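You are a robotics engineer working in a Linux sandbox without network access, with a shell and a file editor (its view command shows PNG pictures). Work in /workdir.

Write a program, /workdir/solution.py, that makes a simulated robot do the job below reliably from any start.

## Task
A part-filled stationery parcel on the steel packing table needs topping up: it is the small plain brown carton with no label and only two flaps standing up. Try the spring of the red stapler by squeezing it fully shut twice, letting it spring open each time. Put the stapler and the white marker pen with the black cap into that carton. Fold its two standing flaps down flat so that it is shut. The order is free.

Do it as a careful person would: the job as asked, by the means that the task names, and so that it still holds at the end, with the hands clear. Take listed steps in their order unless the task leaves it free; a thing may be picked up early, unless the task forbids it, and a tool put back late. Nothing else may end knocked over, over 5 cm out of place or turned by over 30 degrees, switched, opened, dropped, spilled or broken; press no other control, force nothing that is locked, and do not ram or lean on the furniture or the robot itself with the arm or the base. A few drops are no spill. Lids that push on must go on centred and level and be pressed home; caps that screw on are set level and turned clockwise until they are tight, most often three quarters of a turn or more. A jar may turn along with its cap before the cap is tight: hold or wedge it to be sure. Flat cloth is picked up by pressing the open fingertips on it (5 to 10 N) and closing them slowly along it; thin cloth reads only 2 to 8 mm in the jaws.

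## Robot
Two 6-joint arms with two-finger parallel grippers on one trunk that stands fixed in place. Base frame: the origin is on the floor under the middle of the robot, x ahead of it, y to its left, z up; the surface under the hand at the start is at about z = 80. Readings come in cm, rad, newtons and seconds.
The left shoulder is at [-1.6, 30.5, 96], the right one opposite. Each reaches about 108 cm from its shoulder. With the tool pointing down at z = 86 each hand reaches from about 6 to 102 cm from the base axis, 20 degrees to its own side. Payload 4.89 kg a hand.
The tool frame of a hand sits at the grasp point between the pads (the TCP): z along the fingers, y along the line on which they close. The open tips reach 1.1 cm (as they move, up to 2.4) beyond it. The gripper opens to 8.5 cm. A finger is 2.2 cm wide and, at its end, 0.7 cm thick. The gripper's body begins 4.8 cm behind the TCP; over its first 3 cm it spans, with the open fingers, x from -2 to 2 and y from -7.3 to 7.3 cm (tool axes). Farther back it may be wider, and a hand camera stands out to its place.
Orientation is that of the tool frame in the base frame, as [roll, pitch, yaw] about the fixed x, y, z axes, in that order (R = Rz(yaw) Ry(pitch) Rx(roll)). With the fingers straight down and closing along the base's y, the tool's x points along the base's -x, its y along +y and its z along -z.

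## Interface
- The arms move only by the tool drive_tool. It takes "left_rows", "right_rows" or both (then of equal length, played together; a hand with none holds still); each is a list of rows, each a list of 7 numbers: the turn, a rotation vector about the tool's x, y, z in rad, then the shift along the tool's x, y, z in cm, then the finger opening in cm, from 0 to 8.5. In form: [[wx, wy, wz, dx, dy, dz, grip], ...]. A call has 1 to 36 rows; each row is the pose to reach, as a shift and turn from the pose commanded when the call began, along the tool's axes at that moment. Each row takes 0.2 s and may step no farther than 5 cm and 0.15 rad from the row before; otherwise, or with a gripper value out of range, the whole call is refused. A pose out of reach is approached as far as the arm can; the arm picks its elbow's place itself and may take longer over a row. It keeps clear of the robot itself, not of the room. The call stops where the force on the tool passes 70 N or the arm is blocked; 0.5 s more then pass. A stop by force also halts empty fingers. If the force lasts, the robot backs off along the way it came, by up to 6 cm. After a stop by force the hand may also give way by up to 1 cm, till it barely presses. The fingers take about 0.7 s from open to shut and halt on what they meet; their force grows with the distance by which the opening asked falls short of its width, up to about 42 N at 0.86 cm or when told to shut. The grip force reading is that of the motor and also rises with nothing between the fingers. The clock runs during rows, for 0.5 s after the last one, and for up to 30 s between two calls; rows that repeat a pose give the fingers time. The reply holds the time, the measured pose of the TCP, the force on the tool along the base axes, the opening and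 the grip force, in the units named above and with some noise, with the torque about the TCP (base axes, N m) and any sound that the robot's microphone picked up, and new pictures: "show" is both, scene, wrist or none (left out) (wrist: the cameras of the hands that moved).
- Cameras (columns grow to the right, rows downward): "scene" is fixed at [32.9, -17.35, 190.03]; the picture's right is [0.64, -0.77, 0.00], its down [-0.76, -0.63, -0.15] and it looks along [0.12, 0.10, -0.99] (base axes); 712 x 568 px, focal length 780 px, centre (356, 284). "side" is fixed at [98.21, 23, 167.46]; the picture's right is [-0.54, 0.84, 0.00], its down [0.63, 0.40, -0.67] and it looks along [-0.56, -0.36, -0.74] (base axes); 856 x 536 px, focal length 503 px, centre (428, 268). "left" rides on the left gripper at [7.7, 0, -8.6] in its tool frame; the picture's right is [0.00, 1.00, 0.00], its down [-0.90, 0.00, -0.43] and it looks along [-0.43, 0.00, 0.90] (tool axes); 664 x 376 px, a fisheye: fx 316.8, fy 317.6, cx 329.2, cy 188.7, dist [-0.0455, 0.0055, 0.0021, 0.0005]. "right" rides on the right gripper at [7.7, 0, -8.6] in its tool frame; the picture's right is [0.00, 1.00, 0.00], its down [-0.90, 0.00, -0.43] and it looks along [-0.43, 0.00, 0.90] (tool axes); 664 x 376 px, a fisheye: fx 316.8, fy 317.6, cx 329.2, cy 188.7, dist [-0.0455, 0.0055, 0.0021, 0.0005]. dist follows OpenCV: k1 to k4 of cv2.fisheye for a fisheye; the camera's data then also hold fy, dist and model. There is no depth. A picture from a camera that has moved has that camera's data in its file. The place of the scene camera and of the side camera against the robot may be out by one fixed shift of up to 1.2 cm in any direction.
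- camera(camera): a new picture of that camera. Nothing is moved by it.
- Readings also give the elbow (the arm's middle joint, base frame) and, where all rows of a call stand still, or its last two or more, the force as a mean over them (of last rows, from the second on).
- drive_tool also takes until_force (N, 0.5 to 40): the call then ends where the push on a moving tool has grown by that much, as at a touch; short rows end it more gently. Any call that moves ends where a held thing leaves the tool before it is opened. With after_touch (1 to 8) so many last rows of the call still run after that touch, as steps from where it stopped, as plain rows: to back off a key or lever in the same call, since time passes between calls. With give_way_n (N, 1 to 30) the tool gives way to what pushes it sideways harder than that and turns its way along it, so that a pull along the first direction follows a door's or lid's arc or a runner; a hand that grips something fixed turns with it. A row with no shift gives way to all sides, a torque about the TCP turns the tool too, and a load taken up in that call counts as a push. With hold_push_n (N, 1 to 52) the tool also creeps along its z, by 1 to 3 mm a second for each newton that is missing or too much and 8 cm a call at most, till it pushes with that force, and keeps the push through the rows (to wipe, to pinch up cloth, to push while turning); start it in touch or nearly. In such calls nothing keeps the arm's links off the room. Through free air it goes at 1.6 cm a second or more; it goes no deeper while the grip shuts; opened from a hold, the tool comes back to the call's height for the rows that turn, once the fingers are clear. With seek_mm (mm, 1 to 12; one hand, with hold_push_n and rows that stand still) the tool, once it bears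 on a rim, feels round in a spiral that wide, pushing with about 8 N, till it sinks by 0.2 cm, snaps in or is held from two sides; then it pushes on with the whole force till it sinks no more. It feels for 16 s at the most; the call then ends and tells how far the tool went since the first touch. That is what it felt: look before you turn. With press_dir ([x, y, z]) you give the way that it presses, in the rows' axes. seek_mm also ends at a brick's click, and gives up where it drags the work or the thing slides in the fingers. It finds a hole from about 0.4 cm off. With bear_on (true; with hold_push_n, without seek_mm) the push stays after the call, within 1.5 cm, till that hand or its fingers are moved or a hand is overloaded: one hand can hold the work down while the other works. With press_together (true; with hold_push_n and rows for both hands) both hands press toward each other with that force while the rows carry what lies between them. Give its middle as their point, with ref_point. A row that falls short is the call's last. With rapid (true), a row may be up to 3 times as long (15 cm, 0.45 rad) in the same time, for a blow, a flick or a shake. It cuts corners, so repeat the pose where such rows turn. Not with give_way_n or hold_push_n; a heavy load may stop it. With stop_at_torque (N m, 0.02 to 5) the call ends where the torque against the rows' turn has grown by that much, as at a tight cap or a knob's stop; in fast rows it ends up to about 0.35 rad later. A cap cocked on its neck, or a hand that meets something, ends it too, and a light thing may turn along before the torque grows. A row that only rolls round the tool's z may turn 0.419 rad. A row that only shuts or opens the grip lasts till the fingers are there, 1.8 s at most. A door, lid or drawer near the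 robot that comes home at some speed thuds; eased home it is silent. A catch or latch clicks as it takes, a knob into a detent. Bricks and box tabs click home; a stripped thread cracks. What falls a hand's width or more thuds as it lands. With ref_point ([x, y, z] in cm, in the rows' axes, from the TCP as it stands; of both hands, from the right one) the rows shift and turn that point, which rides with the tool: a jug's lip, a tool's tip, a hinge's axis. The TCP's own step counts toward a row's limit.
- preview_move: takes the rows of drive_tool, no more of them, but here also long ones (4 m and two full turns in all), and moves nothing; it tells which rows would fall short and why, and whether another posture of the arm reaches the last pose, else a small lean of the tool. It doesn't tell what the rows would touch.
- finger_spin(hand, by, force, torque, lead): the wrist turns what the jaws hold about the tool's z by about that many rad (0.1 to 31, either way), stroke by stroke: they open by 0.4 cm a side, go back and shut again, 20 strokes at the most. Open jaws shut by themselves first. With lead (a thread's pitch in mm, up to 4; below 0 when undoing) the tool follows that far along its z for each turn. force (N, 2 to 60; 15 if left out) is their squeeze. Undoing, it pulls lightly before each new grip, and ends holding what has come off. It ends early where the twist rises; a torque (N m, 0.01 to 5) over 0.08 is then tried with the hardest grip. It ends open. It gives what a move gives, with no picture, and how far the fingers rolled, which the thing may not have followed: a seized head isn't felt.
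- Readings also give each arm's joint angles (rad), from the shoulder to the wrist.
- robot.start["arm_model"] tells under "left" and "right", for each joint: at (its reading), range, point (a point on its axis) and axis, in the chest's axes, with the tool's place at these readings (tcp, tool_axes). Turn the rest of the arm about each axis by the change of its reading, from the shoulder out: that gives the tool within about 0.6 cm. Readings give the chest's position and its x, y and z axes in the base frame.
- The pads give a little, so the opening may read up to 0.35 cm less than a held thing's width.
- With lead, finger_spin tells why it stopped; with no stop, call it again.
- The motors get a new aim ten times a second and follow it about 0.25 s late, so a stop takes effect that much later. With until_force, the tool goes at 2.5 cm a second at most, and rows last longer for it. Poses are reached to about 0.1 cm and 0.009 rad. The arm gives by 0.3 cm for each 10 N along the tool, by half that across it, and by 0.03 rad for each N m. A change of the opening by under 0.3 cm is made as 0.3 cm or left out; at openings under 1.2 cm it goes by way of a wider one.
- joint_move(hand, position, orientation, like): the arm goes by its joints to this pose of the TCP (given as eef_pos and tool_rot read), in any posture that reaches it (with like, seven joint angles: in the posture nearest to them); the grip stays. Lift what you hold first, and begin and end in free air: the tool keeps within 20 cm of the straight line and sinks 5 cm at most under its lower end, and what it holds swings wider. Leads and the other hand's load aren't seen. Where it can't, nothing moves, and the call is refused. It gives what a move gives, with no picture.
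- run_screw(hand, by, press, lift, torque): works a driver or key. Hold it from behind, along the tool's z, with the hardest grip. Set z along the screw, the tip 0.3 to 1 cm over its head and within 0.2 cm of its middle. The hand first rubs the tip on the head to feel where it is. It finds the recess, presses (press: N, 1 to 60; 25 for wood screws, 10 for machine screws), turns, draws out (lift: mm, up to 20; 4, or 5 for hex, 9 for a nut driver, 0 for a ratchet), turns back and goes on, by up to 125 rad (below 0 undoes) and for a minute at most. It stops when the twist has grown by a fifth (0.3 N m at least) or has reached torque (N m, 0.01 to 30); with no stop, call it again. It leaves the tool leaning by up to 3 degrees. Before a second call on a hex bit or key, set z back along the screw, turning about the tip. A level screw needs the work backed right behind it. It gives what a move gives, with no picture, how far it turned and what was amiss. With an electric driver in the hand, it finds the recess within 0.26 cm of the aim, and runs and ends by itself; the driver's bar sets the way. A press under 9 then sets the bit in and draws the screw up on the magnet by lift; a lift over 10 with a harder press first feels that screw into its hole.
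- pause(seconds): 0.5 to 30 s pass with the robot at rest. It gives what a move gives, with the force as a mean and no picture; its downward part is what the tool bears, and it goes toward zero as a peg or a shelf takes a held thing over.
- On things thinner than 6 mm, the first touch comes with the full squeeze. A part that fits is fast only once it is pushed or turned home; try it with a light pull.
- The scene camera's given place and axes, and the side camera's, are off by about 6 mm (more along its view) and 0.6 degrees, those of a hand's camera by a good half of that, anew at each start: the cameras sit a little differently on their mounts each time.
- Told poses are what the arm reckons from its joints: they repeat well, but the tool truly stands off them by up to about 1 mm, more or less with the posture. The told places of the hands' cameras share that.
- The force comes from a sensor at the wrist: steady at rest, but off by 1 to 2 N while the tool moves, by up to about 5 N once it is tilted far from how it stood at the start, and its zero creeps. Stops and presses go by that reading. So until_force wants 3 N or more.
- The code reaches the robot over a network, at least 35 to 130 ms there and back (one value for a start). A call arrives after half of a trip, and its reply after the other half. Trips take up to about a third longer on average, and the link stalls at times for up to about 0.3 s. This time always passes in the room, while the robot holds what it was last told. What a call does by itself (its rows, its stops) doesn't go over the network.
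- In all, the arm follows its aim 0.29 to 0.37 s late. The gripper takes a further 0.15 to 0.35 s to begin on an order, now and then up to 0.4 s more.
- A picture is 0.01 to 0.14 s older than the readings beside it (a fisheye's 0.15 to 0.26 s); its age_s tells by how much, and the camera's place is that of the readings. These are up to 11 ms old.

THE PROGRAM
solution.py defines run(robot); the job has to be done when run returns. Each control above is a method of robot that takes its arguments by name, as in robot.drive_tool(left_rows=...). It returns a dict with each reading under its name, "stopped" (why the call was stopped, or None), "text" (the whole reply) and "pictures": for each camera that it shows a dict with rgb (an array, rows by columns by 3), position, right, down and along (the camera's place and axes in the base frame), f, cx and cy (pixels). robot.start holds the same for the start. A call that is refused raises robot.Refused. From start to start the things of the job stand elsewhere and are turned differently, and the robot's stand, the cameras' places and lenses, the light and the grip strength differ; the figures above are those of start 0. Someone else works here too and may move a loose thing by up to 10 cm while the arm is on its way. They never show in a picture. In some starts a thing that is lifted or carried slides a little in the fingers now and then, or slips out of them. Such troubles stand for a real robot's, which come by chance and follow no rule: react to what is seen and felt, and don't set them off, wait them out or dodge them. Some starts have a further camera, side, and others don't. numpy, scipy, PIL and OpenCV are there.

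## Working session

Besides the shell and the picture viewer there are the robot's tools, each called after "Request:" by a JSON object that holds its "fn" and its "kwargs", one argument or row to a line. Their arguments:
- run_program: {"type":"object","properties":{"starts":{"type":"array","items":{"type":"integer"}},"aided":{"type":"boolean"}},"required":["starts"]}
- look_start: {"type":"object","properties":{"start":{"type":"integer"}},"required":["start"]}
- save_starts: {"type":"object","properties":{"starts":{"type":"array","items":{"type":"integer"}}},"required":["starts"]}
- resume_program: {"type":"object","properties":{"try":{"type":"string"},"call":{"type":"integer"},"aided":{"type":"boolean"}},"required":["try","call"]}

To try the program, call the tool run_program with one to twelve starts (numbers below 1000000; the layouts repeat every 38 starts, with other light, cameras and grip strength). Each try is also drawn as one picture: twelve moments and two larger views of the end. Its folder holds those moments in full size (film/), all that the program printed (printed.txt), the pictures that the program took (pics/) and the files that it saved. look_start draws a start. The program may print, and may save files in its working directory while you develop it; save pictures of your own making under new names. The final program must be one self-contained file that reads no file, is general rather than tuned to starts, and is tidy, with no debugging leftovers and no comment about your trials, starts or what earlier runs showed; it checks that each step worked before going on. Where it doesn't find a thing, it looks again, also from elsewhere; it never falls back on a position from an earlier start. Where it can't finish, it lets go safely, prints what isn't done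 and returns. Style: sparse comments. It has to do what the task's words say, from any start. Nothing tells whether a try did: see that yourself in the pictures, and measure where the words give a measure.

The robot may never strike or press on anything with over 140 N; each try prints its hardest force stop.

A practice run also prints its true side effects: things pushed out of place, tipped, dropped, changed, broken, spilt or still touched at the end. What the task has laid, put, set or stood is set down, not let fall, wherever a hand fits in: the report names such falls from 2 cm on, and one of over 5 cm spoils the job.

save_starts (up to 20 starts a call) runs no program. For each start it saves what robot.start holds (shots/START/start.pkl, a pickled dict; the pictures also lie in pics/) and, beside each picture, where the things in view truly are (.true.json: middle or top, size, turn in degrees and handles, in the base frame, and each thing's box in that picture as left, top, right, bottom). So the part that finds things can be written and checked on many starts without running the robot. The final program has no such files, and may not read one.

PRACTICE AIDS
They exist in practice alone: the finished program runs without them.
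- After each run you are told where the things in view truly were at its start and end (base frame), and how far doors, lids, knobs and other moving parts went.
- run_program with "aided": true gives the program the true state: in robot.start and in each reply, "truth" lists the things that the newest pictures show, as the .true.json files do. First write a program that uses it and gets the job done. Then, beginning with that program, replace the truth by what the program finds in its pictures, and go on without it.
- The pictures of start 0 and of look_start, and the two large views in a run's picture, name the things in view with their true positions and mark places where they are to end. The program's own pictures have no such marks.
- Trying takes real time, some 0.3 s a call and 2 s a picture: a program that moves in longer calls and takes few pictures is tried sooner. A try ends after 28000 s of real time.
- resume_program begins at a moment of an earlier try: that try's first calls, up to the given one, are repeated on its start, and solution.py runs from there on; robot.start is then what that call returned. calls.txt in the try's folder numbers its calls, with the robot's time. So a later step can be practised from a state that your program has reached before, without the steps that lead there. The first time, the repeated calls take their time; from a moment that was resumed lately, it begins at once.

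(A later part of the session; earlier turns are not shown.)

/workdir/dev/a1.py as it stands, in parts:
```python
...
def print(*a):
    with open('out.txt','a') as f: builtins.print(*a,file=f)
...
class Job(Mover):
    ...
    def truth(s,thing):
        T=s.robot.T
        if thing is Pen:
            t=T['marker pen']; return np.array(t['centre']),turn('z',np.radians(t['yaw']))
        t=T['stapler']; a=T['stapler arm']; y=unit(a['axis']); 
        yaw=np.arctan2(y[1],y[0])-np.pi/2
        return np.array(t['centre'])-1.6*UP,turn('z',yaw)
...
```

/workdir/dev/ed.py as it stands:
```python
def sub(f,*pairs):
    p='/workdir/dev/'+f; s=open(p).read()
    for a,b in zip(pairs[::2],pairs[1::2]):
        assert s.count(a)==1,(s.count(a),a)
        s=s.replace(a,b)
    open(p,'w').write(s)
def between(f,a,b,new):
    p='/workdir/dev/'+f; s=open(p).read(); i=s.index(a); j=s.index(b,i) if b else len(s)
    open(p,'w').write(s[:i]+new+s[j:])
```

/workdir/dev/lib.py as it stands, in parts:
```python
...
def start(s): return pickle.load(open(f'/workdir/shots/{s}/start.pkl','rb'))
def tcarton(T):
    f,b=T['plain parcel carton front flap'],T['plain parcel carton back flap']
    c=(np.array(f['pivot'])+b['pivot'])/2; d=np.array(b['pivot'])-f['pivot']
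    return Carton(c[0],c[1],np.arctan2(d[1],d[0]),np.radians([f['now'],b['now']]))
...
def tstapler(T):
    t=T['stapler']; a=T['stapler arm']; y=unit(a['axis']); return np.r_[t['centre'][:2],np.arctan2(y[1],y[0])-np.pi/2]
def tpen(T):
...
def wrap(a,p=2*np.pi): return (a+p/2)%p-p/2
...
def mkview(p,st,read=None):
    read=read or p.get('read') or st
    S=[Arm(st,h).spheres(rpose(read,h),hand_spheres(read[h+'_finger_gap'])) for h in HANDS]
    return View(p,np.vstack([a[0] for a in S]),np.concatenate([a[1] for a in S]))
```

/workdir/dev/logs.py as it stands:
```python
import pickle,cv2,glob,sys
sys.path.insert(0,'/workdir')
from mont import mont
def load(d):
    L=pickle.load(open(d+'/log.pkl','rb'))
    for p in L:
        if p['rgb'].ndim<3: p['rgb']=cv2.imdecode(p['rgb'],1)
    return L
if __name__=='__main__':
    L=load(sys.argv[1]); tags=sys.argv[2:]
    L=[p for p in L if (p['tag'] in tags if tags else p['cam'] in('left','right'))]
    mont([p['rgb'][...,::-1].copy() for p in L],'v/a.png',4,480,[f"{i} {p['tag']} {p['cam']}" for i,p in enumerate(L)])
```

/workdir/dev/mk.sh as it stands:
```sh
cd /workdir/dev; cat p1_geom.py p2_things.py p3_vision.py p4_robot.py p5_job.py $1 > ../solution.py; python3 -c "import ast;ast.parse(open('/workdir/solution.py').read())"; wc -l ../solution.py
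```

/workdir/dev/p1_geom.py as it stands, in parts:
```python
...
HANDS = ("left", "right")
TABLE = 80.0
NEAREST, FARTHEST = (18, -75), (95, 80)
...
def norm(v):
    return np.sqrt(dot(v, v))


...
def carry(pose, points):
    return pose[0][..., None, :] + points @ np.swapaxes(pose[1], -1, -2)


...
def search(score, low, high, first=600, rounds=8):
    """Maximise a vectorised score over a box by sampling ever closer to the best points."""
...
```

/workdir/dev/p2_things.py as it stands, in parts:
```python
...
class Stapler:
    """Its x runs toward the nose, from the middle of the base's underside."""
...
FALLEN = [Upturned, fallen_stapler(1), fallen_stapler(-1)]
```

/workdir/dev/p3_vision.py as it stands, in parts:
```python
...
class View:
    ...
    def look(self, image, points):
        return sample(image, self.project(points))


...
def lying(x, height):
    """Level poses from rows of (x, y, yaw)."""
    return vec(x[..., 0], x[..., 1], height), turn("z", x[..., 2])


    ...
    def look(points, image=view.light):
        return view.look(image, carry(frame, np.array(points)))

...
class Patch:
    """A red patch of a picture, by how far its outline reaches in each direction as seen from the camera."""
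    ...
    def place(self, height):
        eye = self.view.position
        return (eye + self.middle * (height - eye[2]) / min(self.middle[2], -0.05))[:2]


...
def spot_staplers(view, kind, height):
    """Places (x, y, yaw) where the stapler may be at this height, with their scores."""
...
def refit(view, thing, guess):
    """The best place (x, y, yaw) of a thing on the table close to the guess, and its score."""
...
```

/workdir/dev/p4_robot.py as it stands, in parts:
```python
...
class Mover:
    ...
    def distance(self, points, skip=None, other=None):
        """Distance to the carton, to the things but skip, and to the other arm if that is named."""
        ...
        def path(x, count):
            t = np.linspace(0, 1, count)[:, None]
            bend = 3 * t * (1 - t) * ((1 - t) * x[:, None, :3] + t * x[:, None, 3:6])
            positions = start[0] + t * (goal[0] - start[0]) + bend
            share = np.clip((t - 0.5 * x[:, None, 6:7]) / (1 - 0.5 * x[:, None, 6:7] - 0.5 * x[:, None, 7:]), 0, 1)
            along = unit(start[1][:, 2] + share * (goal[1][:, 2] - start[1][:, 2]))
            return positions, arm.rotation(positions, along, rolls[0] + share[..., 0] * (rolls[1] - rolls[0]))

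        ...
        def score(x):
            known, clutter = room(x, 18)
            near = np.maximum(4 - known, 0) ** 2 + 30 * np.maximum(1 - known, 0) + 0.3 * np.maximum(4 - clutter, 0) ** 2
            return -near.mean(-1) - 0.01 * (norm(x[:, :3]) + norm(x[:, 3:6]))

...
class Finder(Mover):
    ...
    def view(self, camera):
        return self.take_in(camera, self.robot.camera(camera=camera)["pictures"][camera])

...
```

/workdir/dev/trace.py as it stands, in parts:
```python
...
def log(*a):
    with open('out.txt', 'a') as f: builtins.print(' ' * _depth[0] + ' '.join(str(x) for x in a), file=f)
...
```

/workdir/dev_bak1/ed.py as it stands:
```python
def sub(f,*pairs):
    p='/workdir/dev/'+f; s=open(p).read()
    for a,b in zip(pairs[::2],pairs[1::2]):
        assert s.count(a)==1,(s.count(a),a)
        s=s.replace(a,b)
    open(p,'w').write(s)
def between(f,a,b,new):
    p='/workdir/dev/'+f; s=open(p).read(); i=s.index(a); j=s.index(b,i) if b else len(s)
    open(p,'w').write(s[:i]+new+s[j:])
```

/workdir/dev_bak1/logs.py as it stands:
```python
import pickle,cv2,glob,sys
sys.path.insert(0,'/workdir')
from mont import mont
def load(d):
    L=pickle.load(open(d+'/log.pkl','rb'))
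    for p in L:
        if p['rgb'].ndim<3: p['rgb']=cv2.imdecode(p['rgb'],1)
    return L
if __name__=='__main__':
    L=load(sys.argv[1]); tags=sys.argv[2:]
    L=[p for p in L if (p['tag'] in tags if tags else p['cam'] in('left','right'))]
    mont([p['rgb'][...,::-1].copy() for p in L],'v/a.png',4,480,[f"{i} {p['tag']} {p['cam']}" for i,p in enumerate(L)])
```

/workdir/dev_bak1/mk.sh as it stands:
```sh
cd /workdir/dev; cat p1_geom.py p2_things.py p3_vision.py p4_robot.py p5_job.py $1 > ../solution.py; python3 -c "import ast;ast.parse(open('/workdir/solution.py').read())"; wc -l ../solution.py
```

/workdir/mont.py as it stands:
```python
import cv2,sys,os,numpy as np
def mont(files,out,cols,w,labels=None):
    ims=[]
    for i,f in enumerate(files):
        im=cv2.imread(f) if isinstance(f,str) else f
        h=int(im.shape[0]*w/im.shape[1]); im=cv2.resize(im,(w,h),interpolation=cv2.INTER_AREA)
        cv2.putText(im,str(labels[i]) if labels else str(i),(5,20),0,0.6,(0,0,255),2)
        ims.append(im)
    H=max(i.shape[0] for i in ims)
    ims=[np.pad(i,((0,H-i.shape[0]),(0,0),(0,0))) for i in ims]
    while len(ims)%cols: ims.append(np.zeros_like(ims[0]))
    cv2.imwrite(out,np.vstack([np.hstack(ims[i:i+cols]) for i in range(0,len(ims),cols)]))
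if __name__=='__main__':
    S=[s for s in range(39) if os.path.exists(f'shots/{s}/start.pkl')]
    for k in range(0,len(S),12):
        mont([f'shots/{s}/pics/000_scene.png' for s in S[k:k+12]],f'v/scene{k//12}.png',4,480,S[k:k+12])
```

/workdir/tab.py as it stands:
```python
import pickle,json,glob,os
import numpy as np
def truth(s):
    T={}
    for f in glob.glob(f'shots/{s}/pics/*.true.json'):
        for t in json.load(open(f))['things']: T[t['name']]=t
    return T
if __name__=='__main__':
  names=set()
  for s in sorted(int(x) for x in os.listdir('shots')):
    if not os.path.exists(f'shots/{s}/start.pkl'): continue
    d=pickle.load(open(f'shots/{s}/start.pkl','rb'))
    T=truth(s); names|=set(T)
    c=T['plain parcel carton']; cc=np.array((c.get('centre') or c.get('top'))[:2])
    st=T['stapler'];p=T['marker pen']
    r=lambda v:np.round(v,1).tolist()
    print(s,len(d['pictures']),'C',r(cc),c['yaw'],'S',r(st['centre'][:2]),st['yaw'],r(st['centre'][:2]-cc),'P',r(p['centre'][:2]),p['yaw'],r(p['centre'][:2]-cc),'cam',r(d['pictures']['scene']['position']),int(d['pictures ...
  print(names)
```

View /workdir/v/a.png

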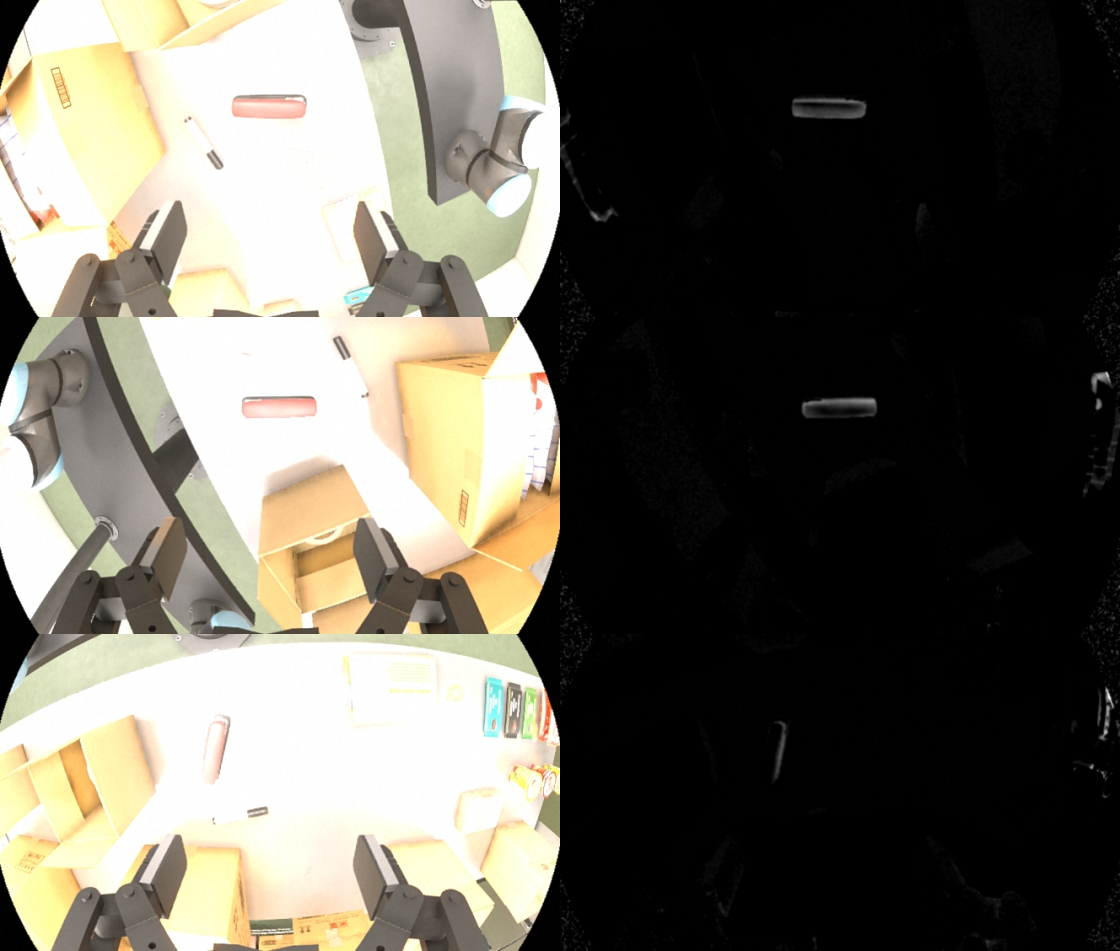

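Request:
{"fn": "save_starts", "kwargs": {
  "starts": [200,201,202,203,204,205,206,207,208,209,210,211,212,213,214,215,216,217,218,219]
}}

```text
shots/200: start.pkl, pics/000_scene.true.json, pics/000_right.true.json, pics/000_left.true.json, pics/000_side.true.json
shots/201: start.pkl, pics/000_scene.true.json, pics/000_right.true.json, pics/000_left.true.json, pics/000_side.true.json
shots/202: start.pkl, pics/000_scene.true.json, pics/000_right.true.json, pics/000_left.true.json, pics/000_side.true.json
shots/203: start.pkl, pics/000_scene.true.json, pics/000_right.true.json, pics/000_left.true.json, pics/000_side.true.json
shots/204: start.pkl, pics/000_scene.true.json, pics/000_right.true.json, pics/000_left.true.json, pics/000_side.true.json
shots/205: start.pkl, pics/000_scene.true.json, pics/000_right.true.json, pics/000_left.true.json, pics/000_side.true.json
shots/206: start.pkl, pics/000_scene.true.json, pics/000_right.true.json, pics/000_left.true.json, pics/000_side.true.json
shots/207: start.pkl, pics/000_scene.true.json, pics/000_right.true.json, pics/000_left.true.json, pics/000_side.true.json
shots/208: start.pkl, pics/000_scene.true.json, pics/000_right.true.json, pics/000_left.true.json, pics/000_side.true.json
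shots/209: start.pkl, pics/000_scene.true.json, pics/000_right.true.json, pics/000_left.true.json, pics/000_side.true.json
shots/210: start.pkl, pics/000_scene.true.json, pics/000_right.true.json, pics/000_left.true.json, pics/000_side.true.json
shots/211: start.pkl, pics/000_scene.true.json, pics/000_right.true.json, pics/000_left.true.json, pics/000_side.true.json
shots/212: start.pkl, pics/000_scene.true.json, pics/000_right.true.json, pics/000_left.true.json, pics/000_side.true.json
shots/213: start.pkl, pics/000_scene.true.json, pics/000_right.true.json, pics/000_left.true.json, pics/000_side.true.json
shots/214: start.pkl, pics/000_scene.true.json, pics/000_right.true.json, pics/000_left.true.json, pics/000_side.true.json
shots/215: start.pkl, pics/000_scene.true.json, pics/000_right.true.json, pics/000_left.true.json, pics/000_side.true.json
shots/216: start.pkl, pics/000_scene.true.json, pics/000_right.true.json, pics/000_left.true.json, pics/000_side.true.json
shots/217: start.pkl, pics/000_scene.true.json, pics/000_right.true.json, pics/000_left.true.json, pics/000_side.true.json
shots/218: start.pkl, pics/000_scene.true.json, pics/000_right.true.json, pics/000_left.true.json, pics/000_side.true.json
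shots/219: start.pkl, pics/000_scene.true.json, pics/000_right.true.json, pics/000_left.true.json, pics/000_side.true.json
```

Request:
{"fn": "save_starts", "kwargs": {
  "starts": [220,221,222,223,224,225,226,227,228,229,230,231,232,233,235,236,237,238,239,240]
}}

```text
shots/220: start.pkl, pics/000_scene.true.json, pics/000_right.true.json, pics/000_left.true.json, pics/000_side.true.json
shots/221: start.pkl, pics/000_scene.true.json, pics/000_right.true.json, pics/000_left.true.json, pics/000_side.true.json
shots/222: start.pkl, pics/000_scene.true.json, pics/000_right.true.json, pics/000_left.true.json, pics/000_side.true.json
shots/223: start.pkl, pics/000_scene.true.json, pics/000_right.true.json, pics/000_left.true.json, pics/000_side.true.json
shots/224: start.pkl, pics/000_scene.true.json, pics/000_right.true.json, pics/000_left.true.json, pics/000_side.true.json
shots/225: start.pkl, pics/000_scene.true.json, pics/000_right.true.json, pics/000_left.true.json, pics/000_side.true.json
shots/226: start.pkl, pics/000_scene.true.json, pics/000_right.true.json, pics/000_left.true.json, pics/000_side.true.json
shots/227: start.pkl, pics/000_scene.true.json, pics/000_right.true.json, pics/000_left.true.json, pics/000_side.true.json
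shots/228: start.pkl, pics/000_scene.true.json, pics/000_right.true.json, pics/000_left.true.json, pics/000_side.true.json
shots/229: start.pkl, pics/000_scene.true.json, pics/000_right.true.json, pics/000_left.true.json, pics/000_side.true.json
shots/230: start.pkl, pics/000_scene.true.json, pics/000_right.true.json, pics/000_left.true.json, pics/000_side.true.json
shots/231: start.pkl, pics/000_scene.true.json, pics/000_right.true.json, pics/000_left.true.json, pics/000_side.true.json
shots/232: start.pkl, pics/000_scene.true.json, pics/000_right.true.json, pics/000_left.true.json, pics/000_side.true.json
shots/233: start.pkl, pics/000_scene.true.json, pics/000_right.true.json, pics/000_left.true.json, pics/000_side.true.json
shots/235: start.pkl, pics/000_scene.true.json, pics/000_right.true.json, pics/000_left.true.json, pics/000_side.true.json
shots/236: start.pkl, pics/000_scene.true.json, pics/000_right.true.json, pics/000_left.true.json, pics/000_side.true.json
shots/237: start.pkl, pics/000_scene.true.json, pics/000_right.true.json, pics/000_left.true.json, pics/000_side.true.json
shots/238: start.pkl, pics/000_scene.true.json, pics/000_right.true.json, pics/000_left.true.json, pics/000_side.true.json
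shots/239: start.pkl, pics/000_scene.true.json, pics/000_right.true.json, pics/000_left.true.json, pics/000_side.true.json
shots/240: start.pkl, pics/000_scene.true.json, pics/000_right.true.json, pics/000_left.true.json, pics/000_side.true.json
```

Request:
{"fn": "save_starts", "kwargs": {
  "starts": [241,242,243,244,245,246,247,248,249,250,251,252,253,254,255,256,257,258,259,260]
}}

```text
shots/241: start.pkl, pics/000_scene.true.json, pics/000_right.true.json, pics/000_left.true.json, pics/000_side.true.json
shots/242: start.pkl, pics/000_scene.true.json, pics/000_right.true.json, pics/000_left.true.json, pics/000_side.true.json
shots/243: start.pkl, pics/000_scene.true.json, pics/000_right.true.json, pics/000_left.true.json, pics/000_side.true.json
shots/244: start.pkl, pics/000_scene.true.json, pics/000_right.true.json, pics/000_left.true.json, pics/000_side.true.json
shots/245: start.pkl, pics/000_scene.true.json, pics/000_right.true.json, pics/000_left.true.json, pics/000_side.true.json
shots/246: start.pkl, pics/000_scene.true.json, pics/000_right.true.json, pics/000_left.true.json, pics/000_side.true.json
shots/247: start.pkl, pics/000_scene.true.json, pics/000_right.true.json, pics/000_left.true.json, pics/000_side.true.json
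shots/248: start.pkl, pics/000_scene.true.json, pics/000_right.true.json, pics/000_left.true.json, pics/000_side.true.json
shots/249: start.pkl, pics/000_scene.true.json, pics/000_right.true.json, pics/000_left.true.json, pics/000_side.true.json
shots/250: start.pkl, pics/000_scene.true.json, pics/000_right.true.json, pics/000_left.true.json, pics/000_side.true.json
shots/251: start.pkl, pics/000_scene.true.json, pics/000_right.true.json, pics/000_left.true.json, pics/000_side.true.json
shots/252: start.pkl, pics/000_scene.true.json, pics/000_right.true.json, pics/000_left.true.json, pics/000_side.true.json
shots/253: start.pkl, pics/000_scene.true.json, pics/000_right.true.json, pics/000_left.true.json, pics/000_side.true.json
shots/254: start.pkl, pics/000_scene.true.json, pics/000_right.true.json, pics/000_left.true.json, pics/000_side.true.json
shots/255: start.pkl, pics/000_scene.true.json, pics/000_right.true.json, pics/000_left.true.json, pics/000_side.true.json
shots/256: start.pkl, pics/000_scene.true.json, pics/000_right.true.json, pics/000_left.true.json, pics/000_side.true.json
shots/257: start.pkl, pics/000_scene.true.json, pics/000_right.true.json, pics/000_left.true.json, pics/000_side.true.json
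shots/258: start.pkl, pics/000_scene.true.json, pics/000_right.true.json, pics/000_left.true.json, pics/000_side.true.json
shots/259: start.pkl, pics/000_scene.true.json, pics/000_right.true.json, pics/000_left.true.json, pics/000_side.true.json
shots/260: start.pkl, pics/000_scene.true.json, pics/000_right.true.json, pics/000_left.true.json, pics/000_side.true.json
```

Request:
{"fn": "save_starts", "kwargs": {
  "starts": [261,262,263,264,265,266,267,268,269,270,271,273,274,275,276,277,278,279,280,119]
}}

```text
shots/261: start.pkl, pics/000_scene.true.json, pics/000_right.true.json, pics/000_left.true.json, pics/000_side.true.json
shots/262: start.pkl, pics/000_scene.true.json, pics/000_right.true.json, pics/000_left.true.json, pics/000_side.true.json
shots/263: start.pkl, pics/000_scene.true.json, pics/000_right.true.json, pics/000_left.true.json, pics/000_side.true.json
shots/264: start.pkl, pics/000_scene.true.json, pics/000_right.true.json, pics/000_left.true.json, pics/000_side.true.json
shots/265: start.pkl, pics/000_scene.true.json, pics/000_right.true.json, pics/000_left.true.json, pics/000_side.true.json
shots/266: start.pkl, pics/000_scene.true.json, pics/000_right.true.json, pics/000_left.true.json, pics/000_side.true.json
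shots/267: start.pkl, pics/000_scene.true.json, pics/000_right.true.json, pics/000_left.true.json, pics/000_side.true.json
shots/268: start.pkl, pics/000_scene.true.json, pics/000_right.true.json, pics/000_left.true.json, pics/000_side.true.json
shots/269: start.pkl, pics/000_scene.true.json, pics/000_right.true.json, pics/000_left.true.json, pics/000_side.true.json
shots/270: start.pkl, pics/000_scene.true.json, pics/000_right.true.json, pics/000_left.true.json, pics/000_side.true.json
shots/271: start.pkl, pics/000_scene.true.json, pics/000_right.true.json, pics/000_left.true.json, pics/000_side.true.json
shots/273: start.pkl, pics/000_scene.true.json, pics/000_right.true.json, pics/000_left.true.json, pics/000_side.true.json
shots/274: start.pkl, pics/000_scene.true.json, pics/000_right.true.json, pics/000_left.true.json, pics/000_side.true.json
shots/275: start.pkl, pics/000_scene.true.json, pics/000_right.true.json, pics/000_left.true.json, pics/000_side.true.json
shots/276: start.pkl, pics/000_scene.true.json, pics/000_right.true.json, pics/000_left.true.json, pics/000_side.true.json
shots/277: start.pkl, pics/000_scene.true.json, pics/000_right.true.json, pics/000_left.true.json, pics/000_side.true.json
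shots/278: start.pkl, pics/000_scene.true.json, pics/000_right.true.json, pics/000_left.true.json, pics/000_side.true.json
shots/279: start.pkl, pics/000_scene.true.json, pics/000_right.true.json, pics/000_left.true.json, pics/000_side.true.json
shots/280: start.pkl, pics/000_scene.true.json, pics/000_right.true.json, pics/000_left.true.json, pics/000_side.true.json
shots/119: start.pkl, pics/000_scene.true.json, pics/000_right.true.json, pics/000_left.true.json, pics/000_side.true.json
```

```bash
cd /workdir; cat > /tmp/b.py <<'EOF'
import sys,os; sys.path.insert(0,'/workdir/dev')
from lib import *
R=[]
for s in sorted(map(int,os.listdir('shots'))):
    st=start(s)
    for h in HANDS:
        im=st['pictures'][h]['rgb']; c=im[20:300,100:560]
        f=im[335:372,120:545].reshape(-1,3).astype(float); 
        R.append((s,h,(c.min(-1)>250).mean(),np.median(c),np.percentile(f.mean(1),30), len(st['pictures'])))
R.sort(key=lambda r:-r[2])
print(len(R),'no side:',sum(r[5]<4 for r in R)/2); print(np.percentile([r[2] for r in R],[25,50,75,90,95,99]))
print([(r[0],r[1][0],round(r[2],2),int(r[3])) for r in R[:24]])
D=sorted(R,key=lambda r:r[3]); print([(r[0],r[1][0],round(r[2],2),int(r[3])) for r in D[:10]])
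sel=R[:9]+D[:3]
mont([start(r[0])['pictures'][r[1]]['rgb'].copy() for r in sel],'v/a.png',3,400,[f'{r[0]} {r[1]}' for r in sel])
EOF
python3 /tmp/b.py
```

```text
236 no side: 0.0
[0.   0.04 0.13 0.2  0.24 0.38]
[(119, 'l', np.float64(0.44), 253), (210, 'l', np.float64(0.43), 252), (249, 'r', np.float64(0.4), 254), (213, 'l', np.float64(0.34), 247), (278, 'l', np.float64(0.32), 247), (246, 'r', np.float64(0.31), 231), (2, 'r', np.float64(0.3), 237), (225, 'l', np.float64(0.27), 242), (252, 'r', np.float64(0.26), 210), (10, 'r', np.float64(0.25), 210), (262, 'l', np.float64(0.25), 240), (11, 'r', np.float64(0.25), 207), (9, 'r', np.float64(0.24), 225), (38, 'r', np.float64(0.24), 219), (251, 'r', np.float64(0.23), 209), (37, 'l', np.float64(0.23), 213), (247, 'r', np.float64(0.23), 214), (20, 'l', np.float64(0.22), 224), (249, 'l', np.float64(0.22), 231), (256, 'r', np.float64(0.22), 217), (271, 'r', np.float64(0.22), 209), (206, 'l', np.float64(0.21), 213), (279, 'r', np.float64(0.21), 210), (275, 'r', np.float64(0.21), 212)]
[(276, 'r', np.float64(0.0), 108), (8, 'r', np.float64(0.0), 123), (1, 'l', np.float64(0.0), 124), (280, 'r', np.float64(0.0), 127), (280, 'l', np.float64(0.0), 130), (14, 'l', np.float64(0.0), 133), (1, 'r', np.float64(0.0), 135), (274, 'r', np.float64(0.06), 138), (8, 'l', np.float64(0.0), 140), (270, 'r', np.float64(0.0), 143)]
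```

View /workdir/v/a.png

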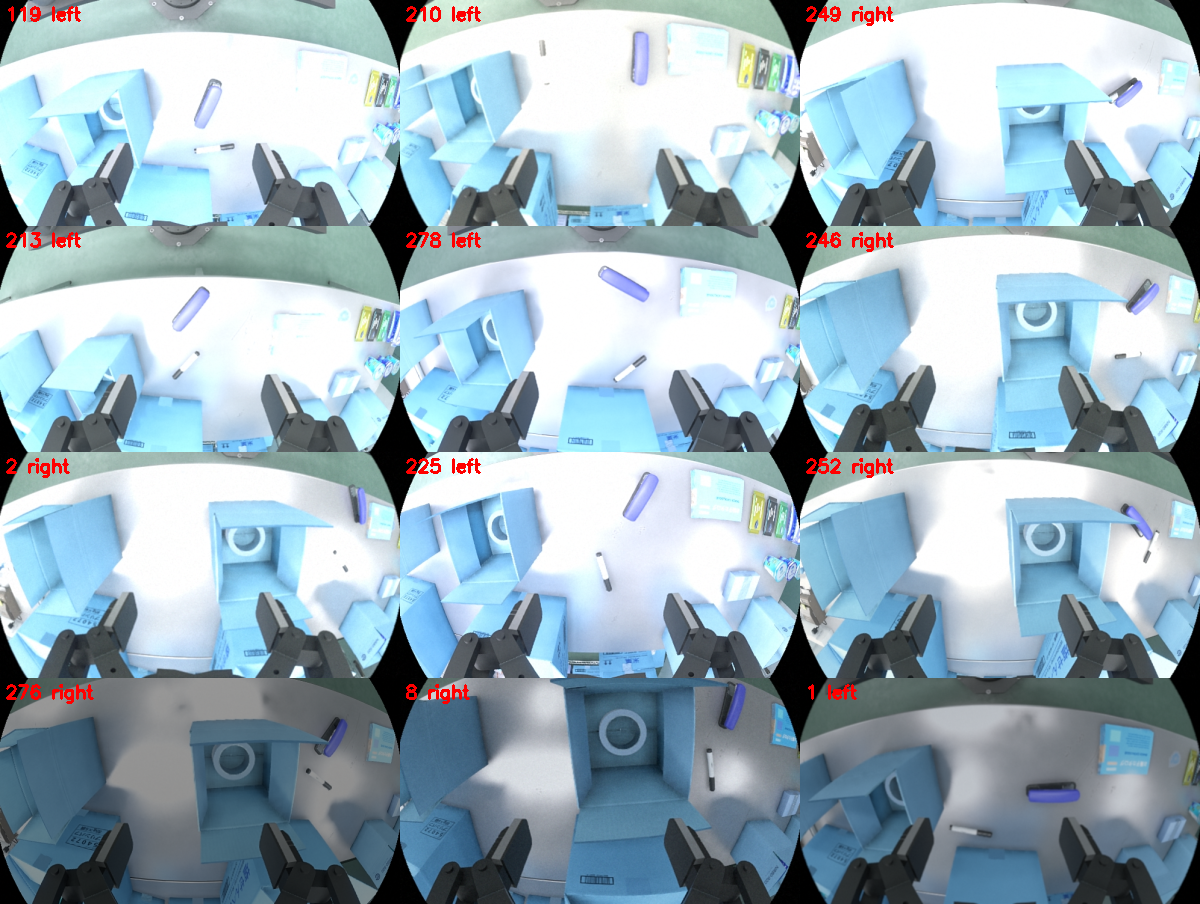

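```bash
cd /workdir; cat > dev/bright.py <<'EOF'
"""Test sets of hand pictures with truth, as taken and overexposed."""
import sys,os,glob; sys.path.insert(0,'/workdir/dev')
from lib import *
def gain(im,g): return (255*np.clip((im/255.)**2.2*g,0,1)**(1/2.2)).round().astype(np.uint8)
def gain_for(s,h,frac=0.45):
    c=start(s)['pictures'][h]['rgb'][20:300,100:560].min(-1); q=np.percentile(c,100*(1-frac)); return max(1,(250/q)**2.2)
def shots():
    for s in sorted(map(int,os.listdir('/workdir/shots'))):
        st=start(s); T=truth(s)
        for h in HANDS: yield f'{s}{h[0]}',s,h,dict(st['pictures'][h]),st,T
def logs(pat):
    for d in sorted(glob.glob('/workdir/runs/'+pat)):
        if not os.path.exists(d+'/log.pkl'): continue
        s=int(d.split('start')[1]); s0=s if os.path.exists(f'/workdir/shots/{s}') else s%38; st=start(s0)
        for p in load(d):
            if p['cam'] in HANDS: yield d[-12:]+':'+p['tag'],s0,p['cam'],p,st,p['truth'] or truth(s0)
EOF
cat > /tmp/c.py <<'EOF'
import sys; sys.path.insert(0,'/workdir/dev')
from bright import *
import lib
def patches(view,thr,sig=0,k=3):
    red=cv2.GaussianBlur(view.red,(0,0),sig) if sig else view.red
    mask = cv2.morphologyEx((red > thr(view)).astype(np.uint8), cv2.MORPH_OPEN, np.ones((k, k)))
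    contours = cv2.findContours(mask, cv2.RETR_EXTERNAL, cv2.CHAIN_APPROX_NONE)[0]
    return [Patch(view, c[:, 0].astype(float)) for c in sorted(contours, key=cv2.contourArea)[-8:] if cv2.contourArea(c) > 150]
V=dict(a=lambda v:0.22,b=lambda v:0.12,c=lambda v:0.08,d=lambda v:0.05,e=lambda v:np.interp(v.light,(4.9,5.45),(0.22,0.04)),f=lambda v:np.interp(v.light,(5.1,5.45),(0.12,0.025)))
def fit(v,x,thr):
    P=[p for p in patches(v,thr) if norm(p.place(83)-x[:2])<10]
    if not P: return 0,9
    r,val=search(lambda y:np.max([p.score(Stapler,lying(y,TABLE)) for p in P],0),x-[2,2,.2],x+[2,2,.2],400,5); return val,norm(r[:2]-x[:2])
for over in (0,1):
    R=[];N=[]
    for name,s,h,p,st,T in list(shots())+list(logs('021_start119')):
        if 'stapler' not in T or 'stapler arm' not in T: continue
        x=tstapler(T)
        if over: p=dict(p,rgb=gain(p['rgb'],gain_for(s,h)))
        v=mkview(p,st); pts=carry(lying(x,TABLE),Stapler.cover)
        if not np.isfinite(v.look(v.light,pts)).all() or norm(v.position[:2]-x[:2])>26: continue
        if tcarton(T).distance(np.linspace(pts,v.position+0*pts,30)).min()<1: continue
        R.append([fit(v,x,t) for t in V.values()]); N.append(name)
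    R=np.array(R); print('over',over,len(R))
    for i,k in enumerate(V):
        m=np.maximum(R[:,0,0],R[:,i,0]); print(k,'alone',np.percentile(R[:,i,0],[0,5,25,50]),'with a',np.percentile(m,[0,5,25,50]),'fails',(m<.62).sum())
    for j in np.argsort(R[:,0,0])[:(16 if not over else 0)]: print(N[j],R[j,:,0],R[j,:,1].round(1))
EOF
python3 /tmp/c.py
```

```text
over 0 116
a alone [0.   0.   0.84 0.92] with a [0.   0.   0.84 0.92] fails 19
b alone [0.32 0.53 0.69 0.75] with a [0.32 0.53 0.86 0.93] fails 11
c alone [0.32 0.55 0.63 0.67] with a [0.42 0.72 0.87 0.92] fails 3
d alone [-0.4   0.    0.56  0.61] with a [0.48 0.77 0.87 0.92] fails 1
e alone [-0.33  0.34  0.63  0.7 ] with a [0.53 0.8  0.88 0.93] fails 1
f alone [-0.4  -0.05  0.55  0.63] with a [0.62 0.77 0.87 0.92] fails 0
119l [0.   0.46 0.9  0.87 0.9  0.85] [9.  1.3 1.  1.  1.  0.9]
021_start119:4 [0.   0.61 0.93 0.91 0.95 0.93] [9.  0.8 0.9 0.9 0.8 0.9]
021_start119:8 [0.   0.72 0.77 0.78 0.82 0.82] [9.  0.7 0.5 0.4 0.5 0.5]
021_start119:9 [0.   0.62 0.95 0.98 0.96 0.97] [9.  1.  1.3 1.3 1.2 1.2]
021_start119:16 [0.   0.96 0.86 0.79 0.8  0.74] [9.  1.1 1.  1.  1.1 1.2]
021_start119:13 [0.   0.96 0.92 0.83 0.88 0.8 ] [9.  1.  1.  1.  1.1 1. ]
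021_start119:12 [0.   0.55 0.73 0.94 0.97 0.96] [9.  0.8 0.6 0.6 0.6 0.6]
021_start119:6 [0.   0.35 0.7  0.83 0.87 0.87] [9.  1.6 1.2 1.2 1.2 1.3]
021_start119:18 [0.   0.57 0.72 0.94 0.94 0.94] [9.  0.8 0.6 0.7 0.6 0.6]
021_start119:17 [0.   0.5  0.6  0.77 0.88 0.93] [9.  1.6 0.7 0.6 0.7 0.7]
021_start119:19 [0.   0.94 0.85 0.78 0.81 0.73] [9.  1.  1.  1.  1.  1.2]
021_start119:20 [0.   0.32 0.42 0.48 0.53 0.62] [9.  2.6 0.9 0.7 0.8 0.8]
021_start119:24 [0.   0.45 0.68 0.89 0.95 0.9 ] [9.  2.1 1.4 1.4 1.3 1.3]
021_start119:23 [0.   0.94 0.91 0.83 0.86 0.79] [9.  1.1 1.1 1.1 1.1 1.2]
021_start119:22 [0.   0.54 0.75 0.92 0.91 0.92] [9.  1.4 0.6 0.7 0.7 0.6]
021_start119:10 [0.   0.96 0.91 0.84 0.86 0.78] [9.  1.1 1.  1.  1.1 1. ]
over 1 116
a alone [0.   0.   0.   0.52] with a [0.   0.   0.   0.52] fails 83
b alone [0.   0.47 0.65 0.81] with a [0.   0.47 0.68 0.86] fails 26
c alone [0.35 0.59 0.7  0.8 ] with a [0.35 0.64 0.77 0.85] fails 6
d alone [0.19 0.49 0.67 0.74] with a [0.36 0.65 0.73 0.8 ] fails 3
e alone [0.14 0.52 0.69 0.78] with a [0.35 0.68 0.76 0.84] fails 2
f alone [0.   0.38 0.63 0.72] with a [0.35 0.62 0.72 0.79] fails 6
```

```bash
cd /workdir; cat > /tmp/e4.py <<'EOF'
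import sys; sys.path.insert(0,'/workdir/dev')
from ed import *
between('p3_vision.py','def red_patches(view):','def spot_staplers',
'''def red_patches(view):
    """Red patches, and pink ones that reach into glare, which bleaches the stapler."""
    patches = []
    for level, bleached in ((0.22, 0), (0.12, 0.05), (0.06, 0.05)):
        mask = cv2.morphologyEx((view.red > level).astype(np.uint8), cv2.MORPH_OPEN, np.ones((3, 3)))
        for contour in sorted(cv2.findContours(mask, cv2.RETR_EXTERNAL, cv2.CHAIN_APPROX_NONE)[0], key=cv2.contourArea)[-8:]:
            x, y, width, height = cv2.boundingRect(contour)
            if cv2.contourArea(contour) > 150 and view.glare[y:y + height, x:x + width].mean() >= bleached:
                patches.append(Patch(view, contour[:, 0].astype(float)))
    return patches


''')
EOF
python3 /tmp/e4.py; cat > /tmp/d.py <<'EOF'
import sys,time; sys.path.insert(0,'/workdir/dev')
from bright import *
over=int(sys.argv[1]); R=[]; t=time.time()
for name,s,h,p,st,T in list(shots())+list(logs('021_start119')):
    if 'stapler' not in T or 'stapler arm' not in T: continue
    x=tstapler(T)
    if over: p=dict(p,rgb=gain(p['rgb'],gain_for(s,h)))
    v=mkview(p,st); pts=carry(lying(x,TABLE),Stapler.cover)
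    seen=np.isfinite(v.look(v.light,pts)).all() and norm(v.position[:2]-x[:2])<26 and tcarton(T).distance(np.linspace(pts,v.position+0*pts,30)).min()>1
    F=[(r,val) for r,val in spot_staplers(v,Stapler,TABLE) if np.all((r[:2]>NEAREST)&(r[:2]<FARTHEST))]
    good=max([(val,abs(wrap(r[2]-x[2]))) for r,val in F if norm(r[:2]-x[:2])<3.5],default=(0,9)); bad=max([val for r,val in F if norm(r[:2]-x[:2])>8],default=0)
    fall=0
    if seen: fall=max(refit(v,k,x+[0,0,w])[1] for k in FALLEN[1:] for w in (0,np.pi))
    R.append((name,seen,good[0],good[1],bad,fall))
S=[r for r in R if r[1]]; print('over',over,len(S),np.percentile([r[2] for r in S],[0,5,25,50]),'flipped',sum(r[3]>1 for r in S),'time',time.time()-t)
print(' low',[(r[0],round(r[2],2)) for r in S if r[2]<.66]); print(' false',[(r[0],round(r[2],2),round(r[4],2)) for r in R if r[4]>.55]); print(' fallen wins',[(r[0],round(r[2],2),round(float(r[5]),2)) for r in S if r[5]>r[2]-.03])
EOF
python3 /tmp/d.py 0 > /tmp/o0 & python3 /tmp/d.py 1 > /tmp/o1; wait; cat /tmp/o0 /tmp/o1 | cut -c1-900
```

```text
over 0 116 [0.47 0.77 0.89 0.92] flipped 16 time 46.95669913291931
 low [('021_start119:7', 0.65), ('021_start119:20', 0.47)]
 false [('0l', 0.86, 0.68), ('18l', 0.75, 0.72), ('23l', 0.94, 0.69), ('25l', 0.91, 0.69)]
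 fallen wins []
over 1 116 [0.34 0.74 0.84 0.88] flipped 21 time 51.85890078544617
 low [('0l', 0.34), ('021_start119:7', 0.61), ('021_start119:20', 0.46)]
 false [('0l', 0.34, 0.68), ('15l', 0.85, 0.68), ('23l', 0.89, 0.73), ('211l', 0.92, 0.56)]
 fallen wins [('0l', 0.34, 0.37), ('021_start119:7', 0.61, 0.66), ('021_start119:20', 0.46, 0.43)]
```

```bash
cd /workdir; sh dev/mk.sh trace.py; python3 dev/mock.py 13 | cut -c1-120
```

```text
1382 ../solution.py
Done.
13 [] presses 2 in [True, True] flaps [1.6 1.6] t 211 calls 95 pics 20 room 1.1  OTHER (10.2, 'right', -41, [64.0, -21.0
```

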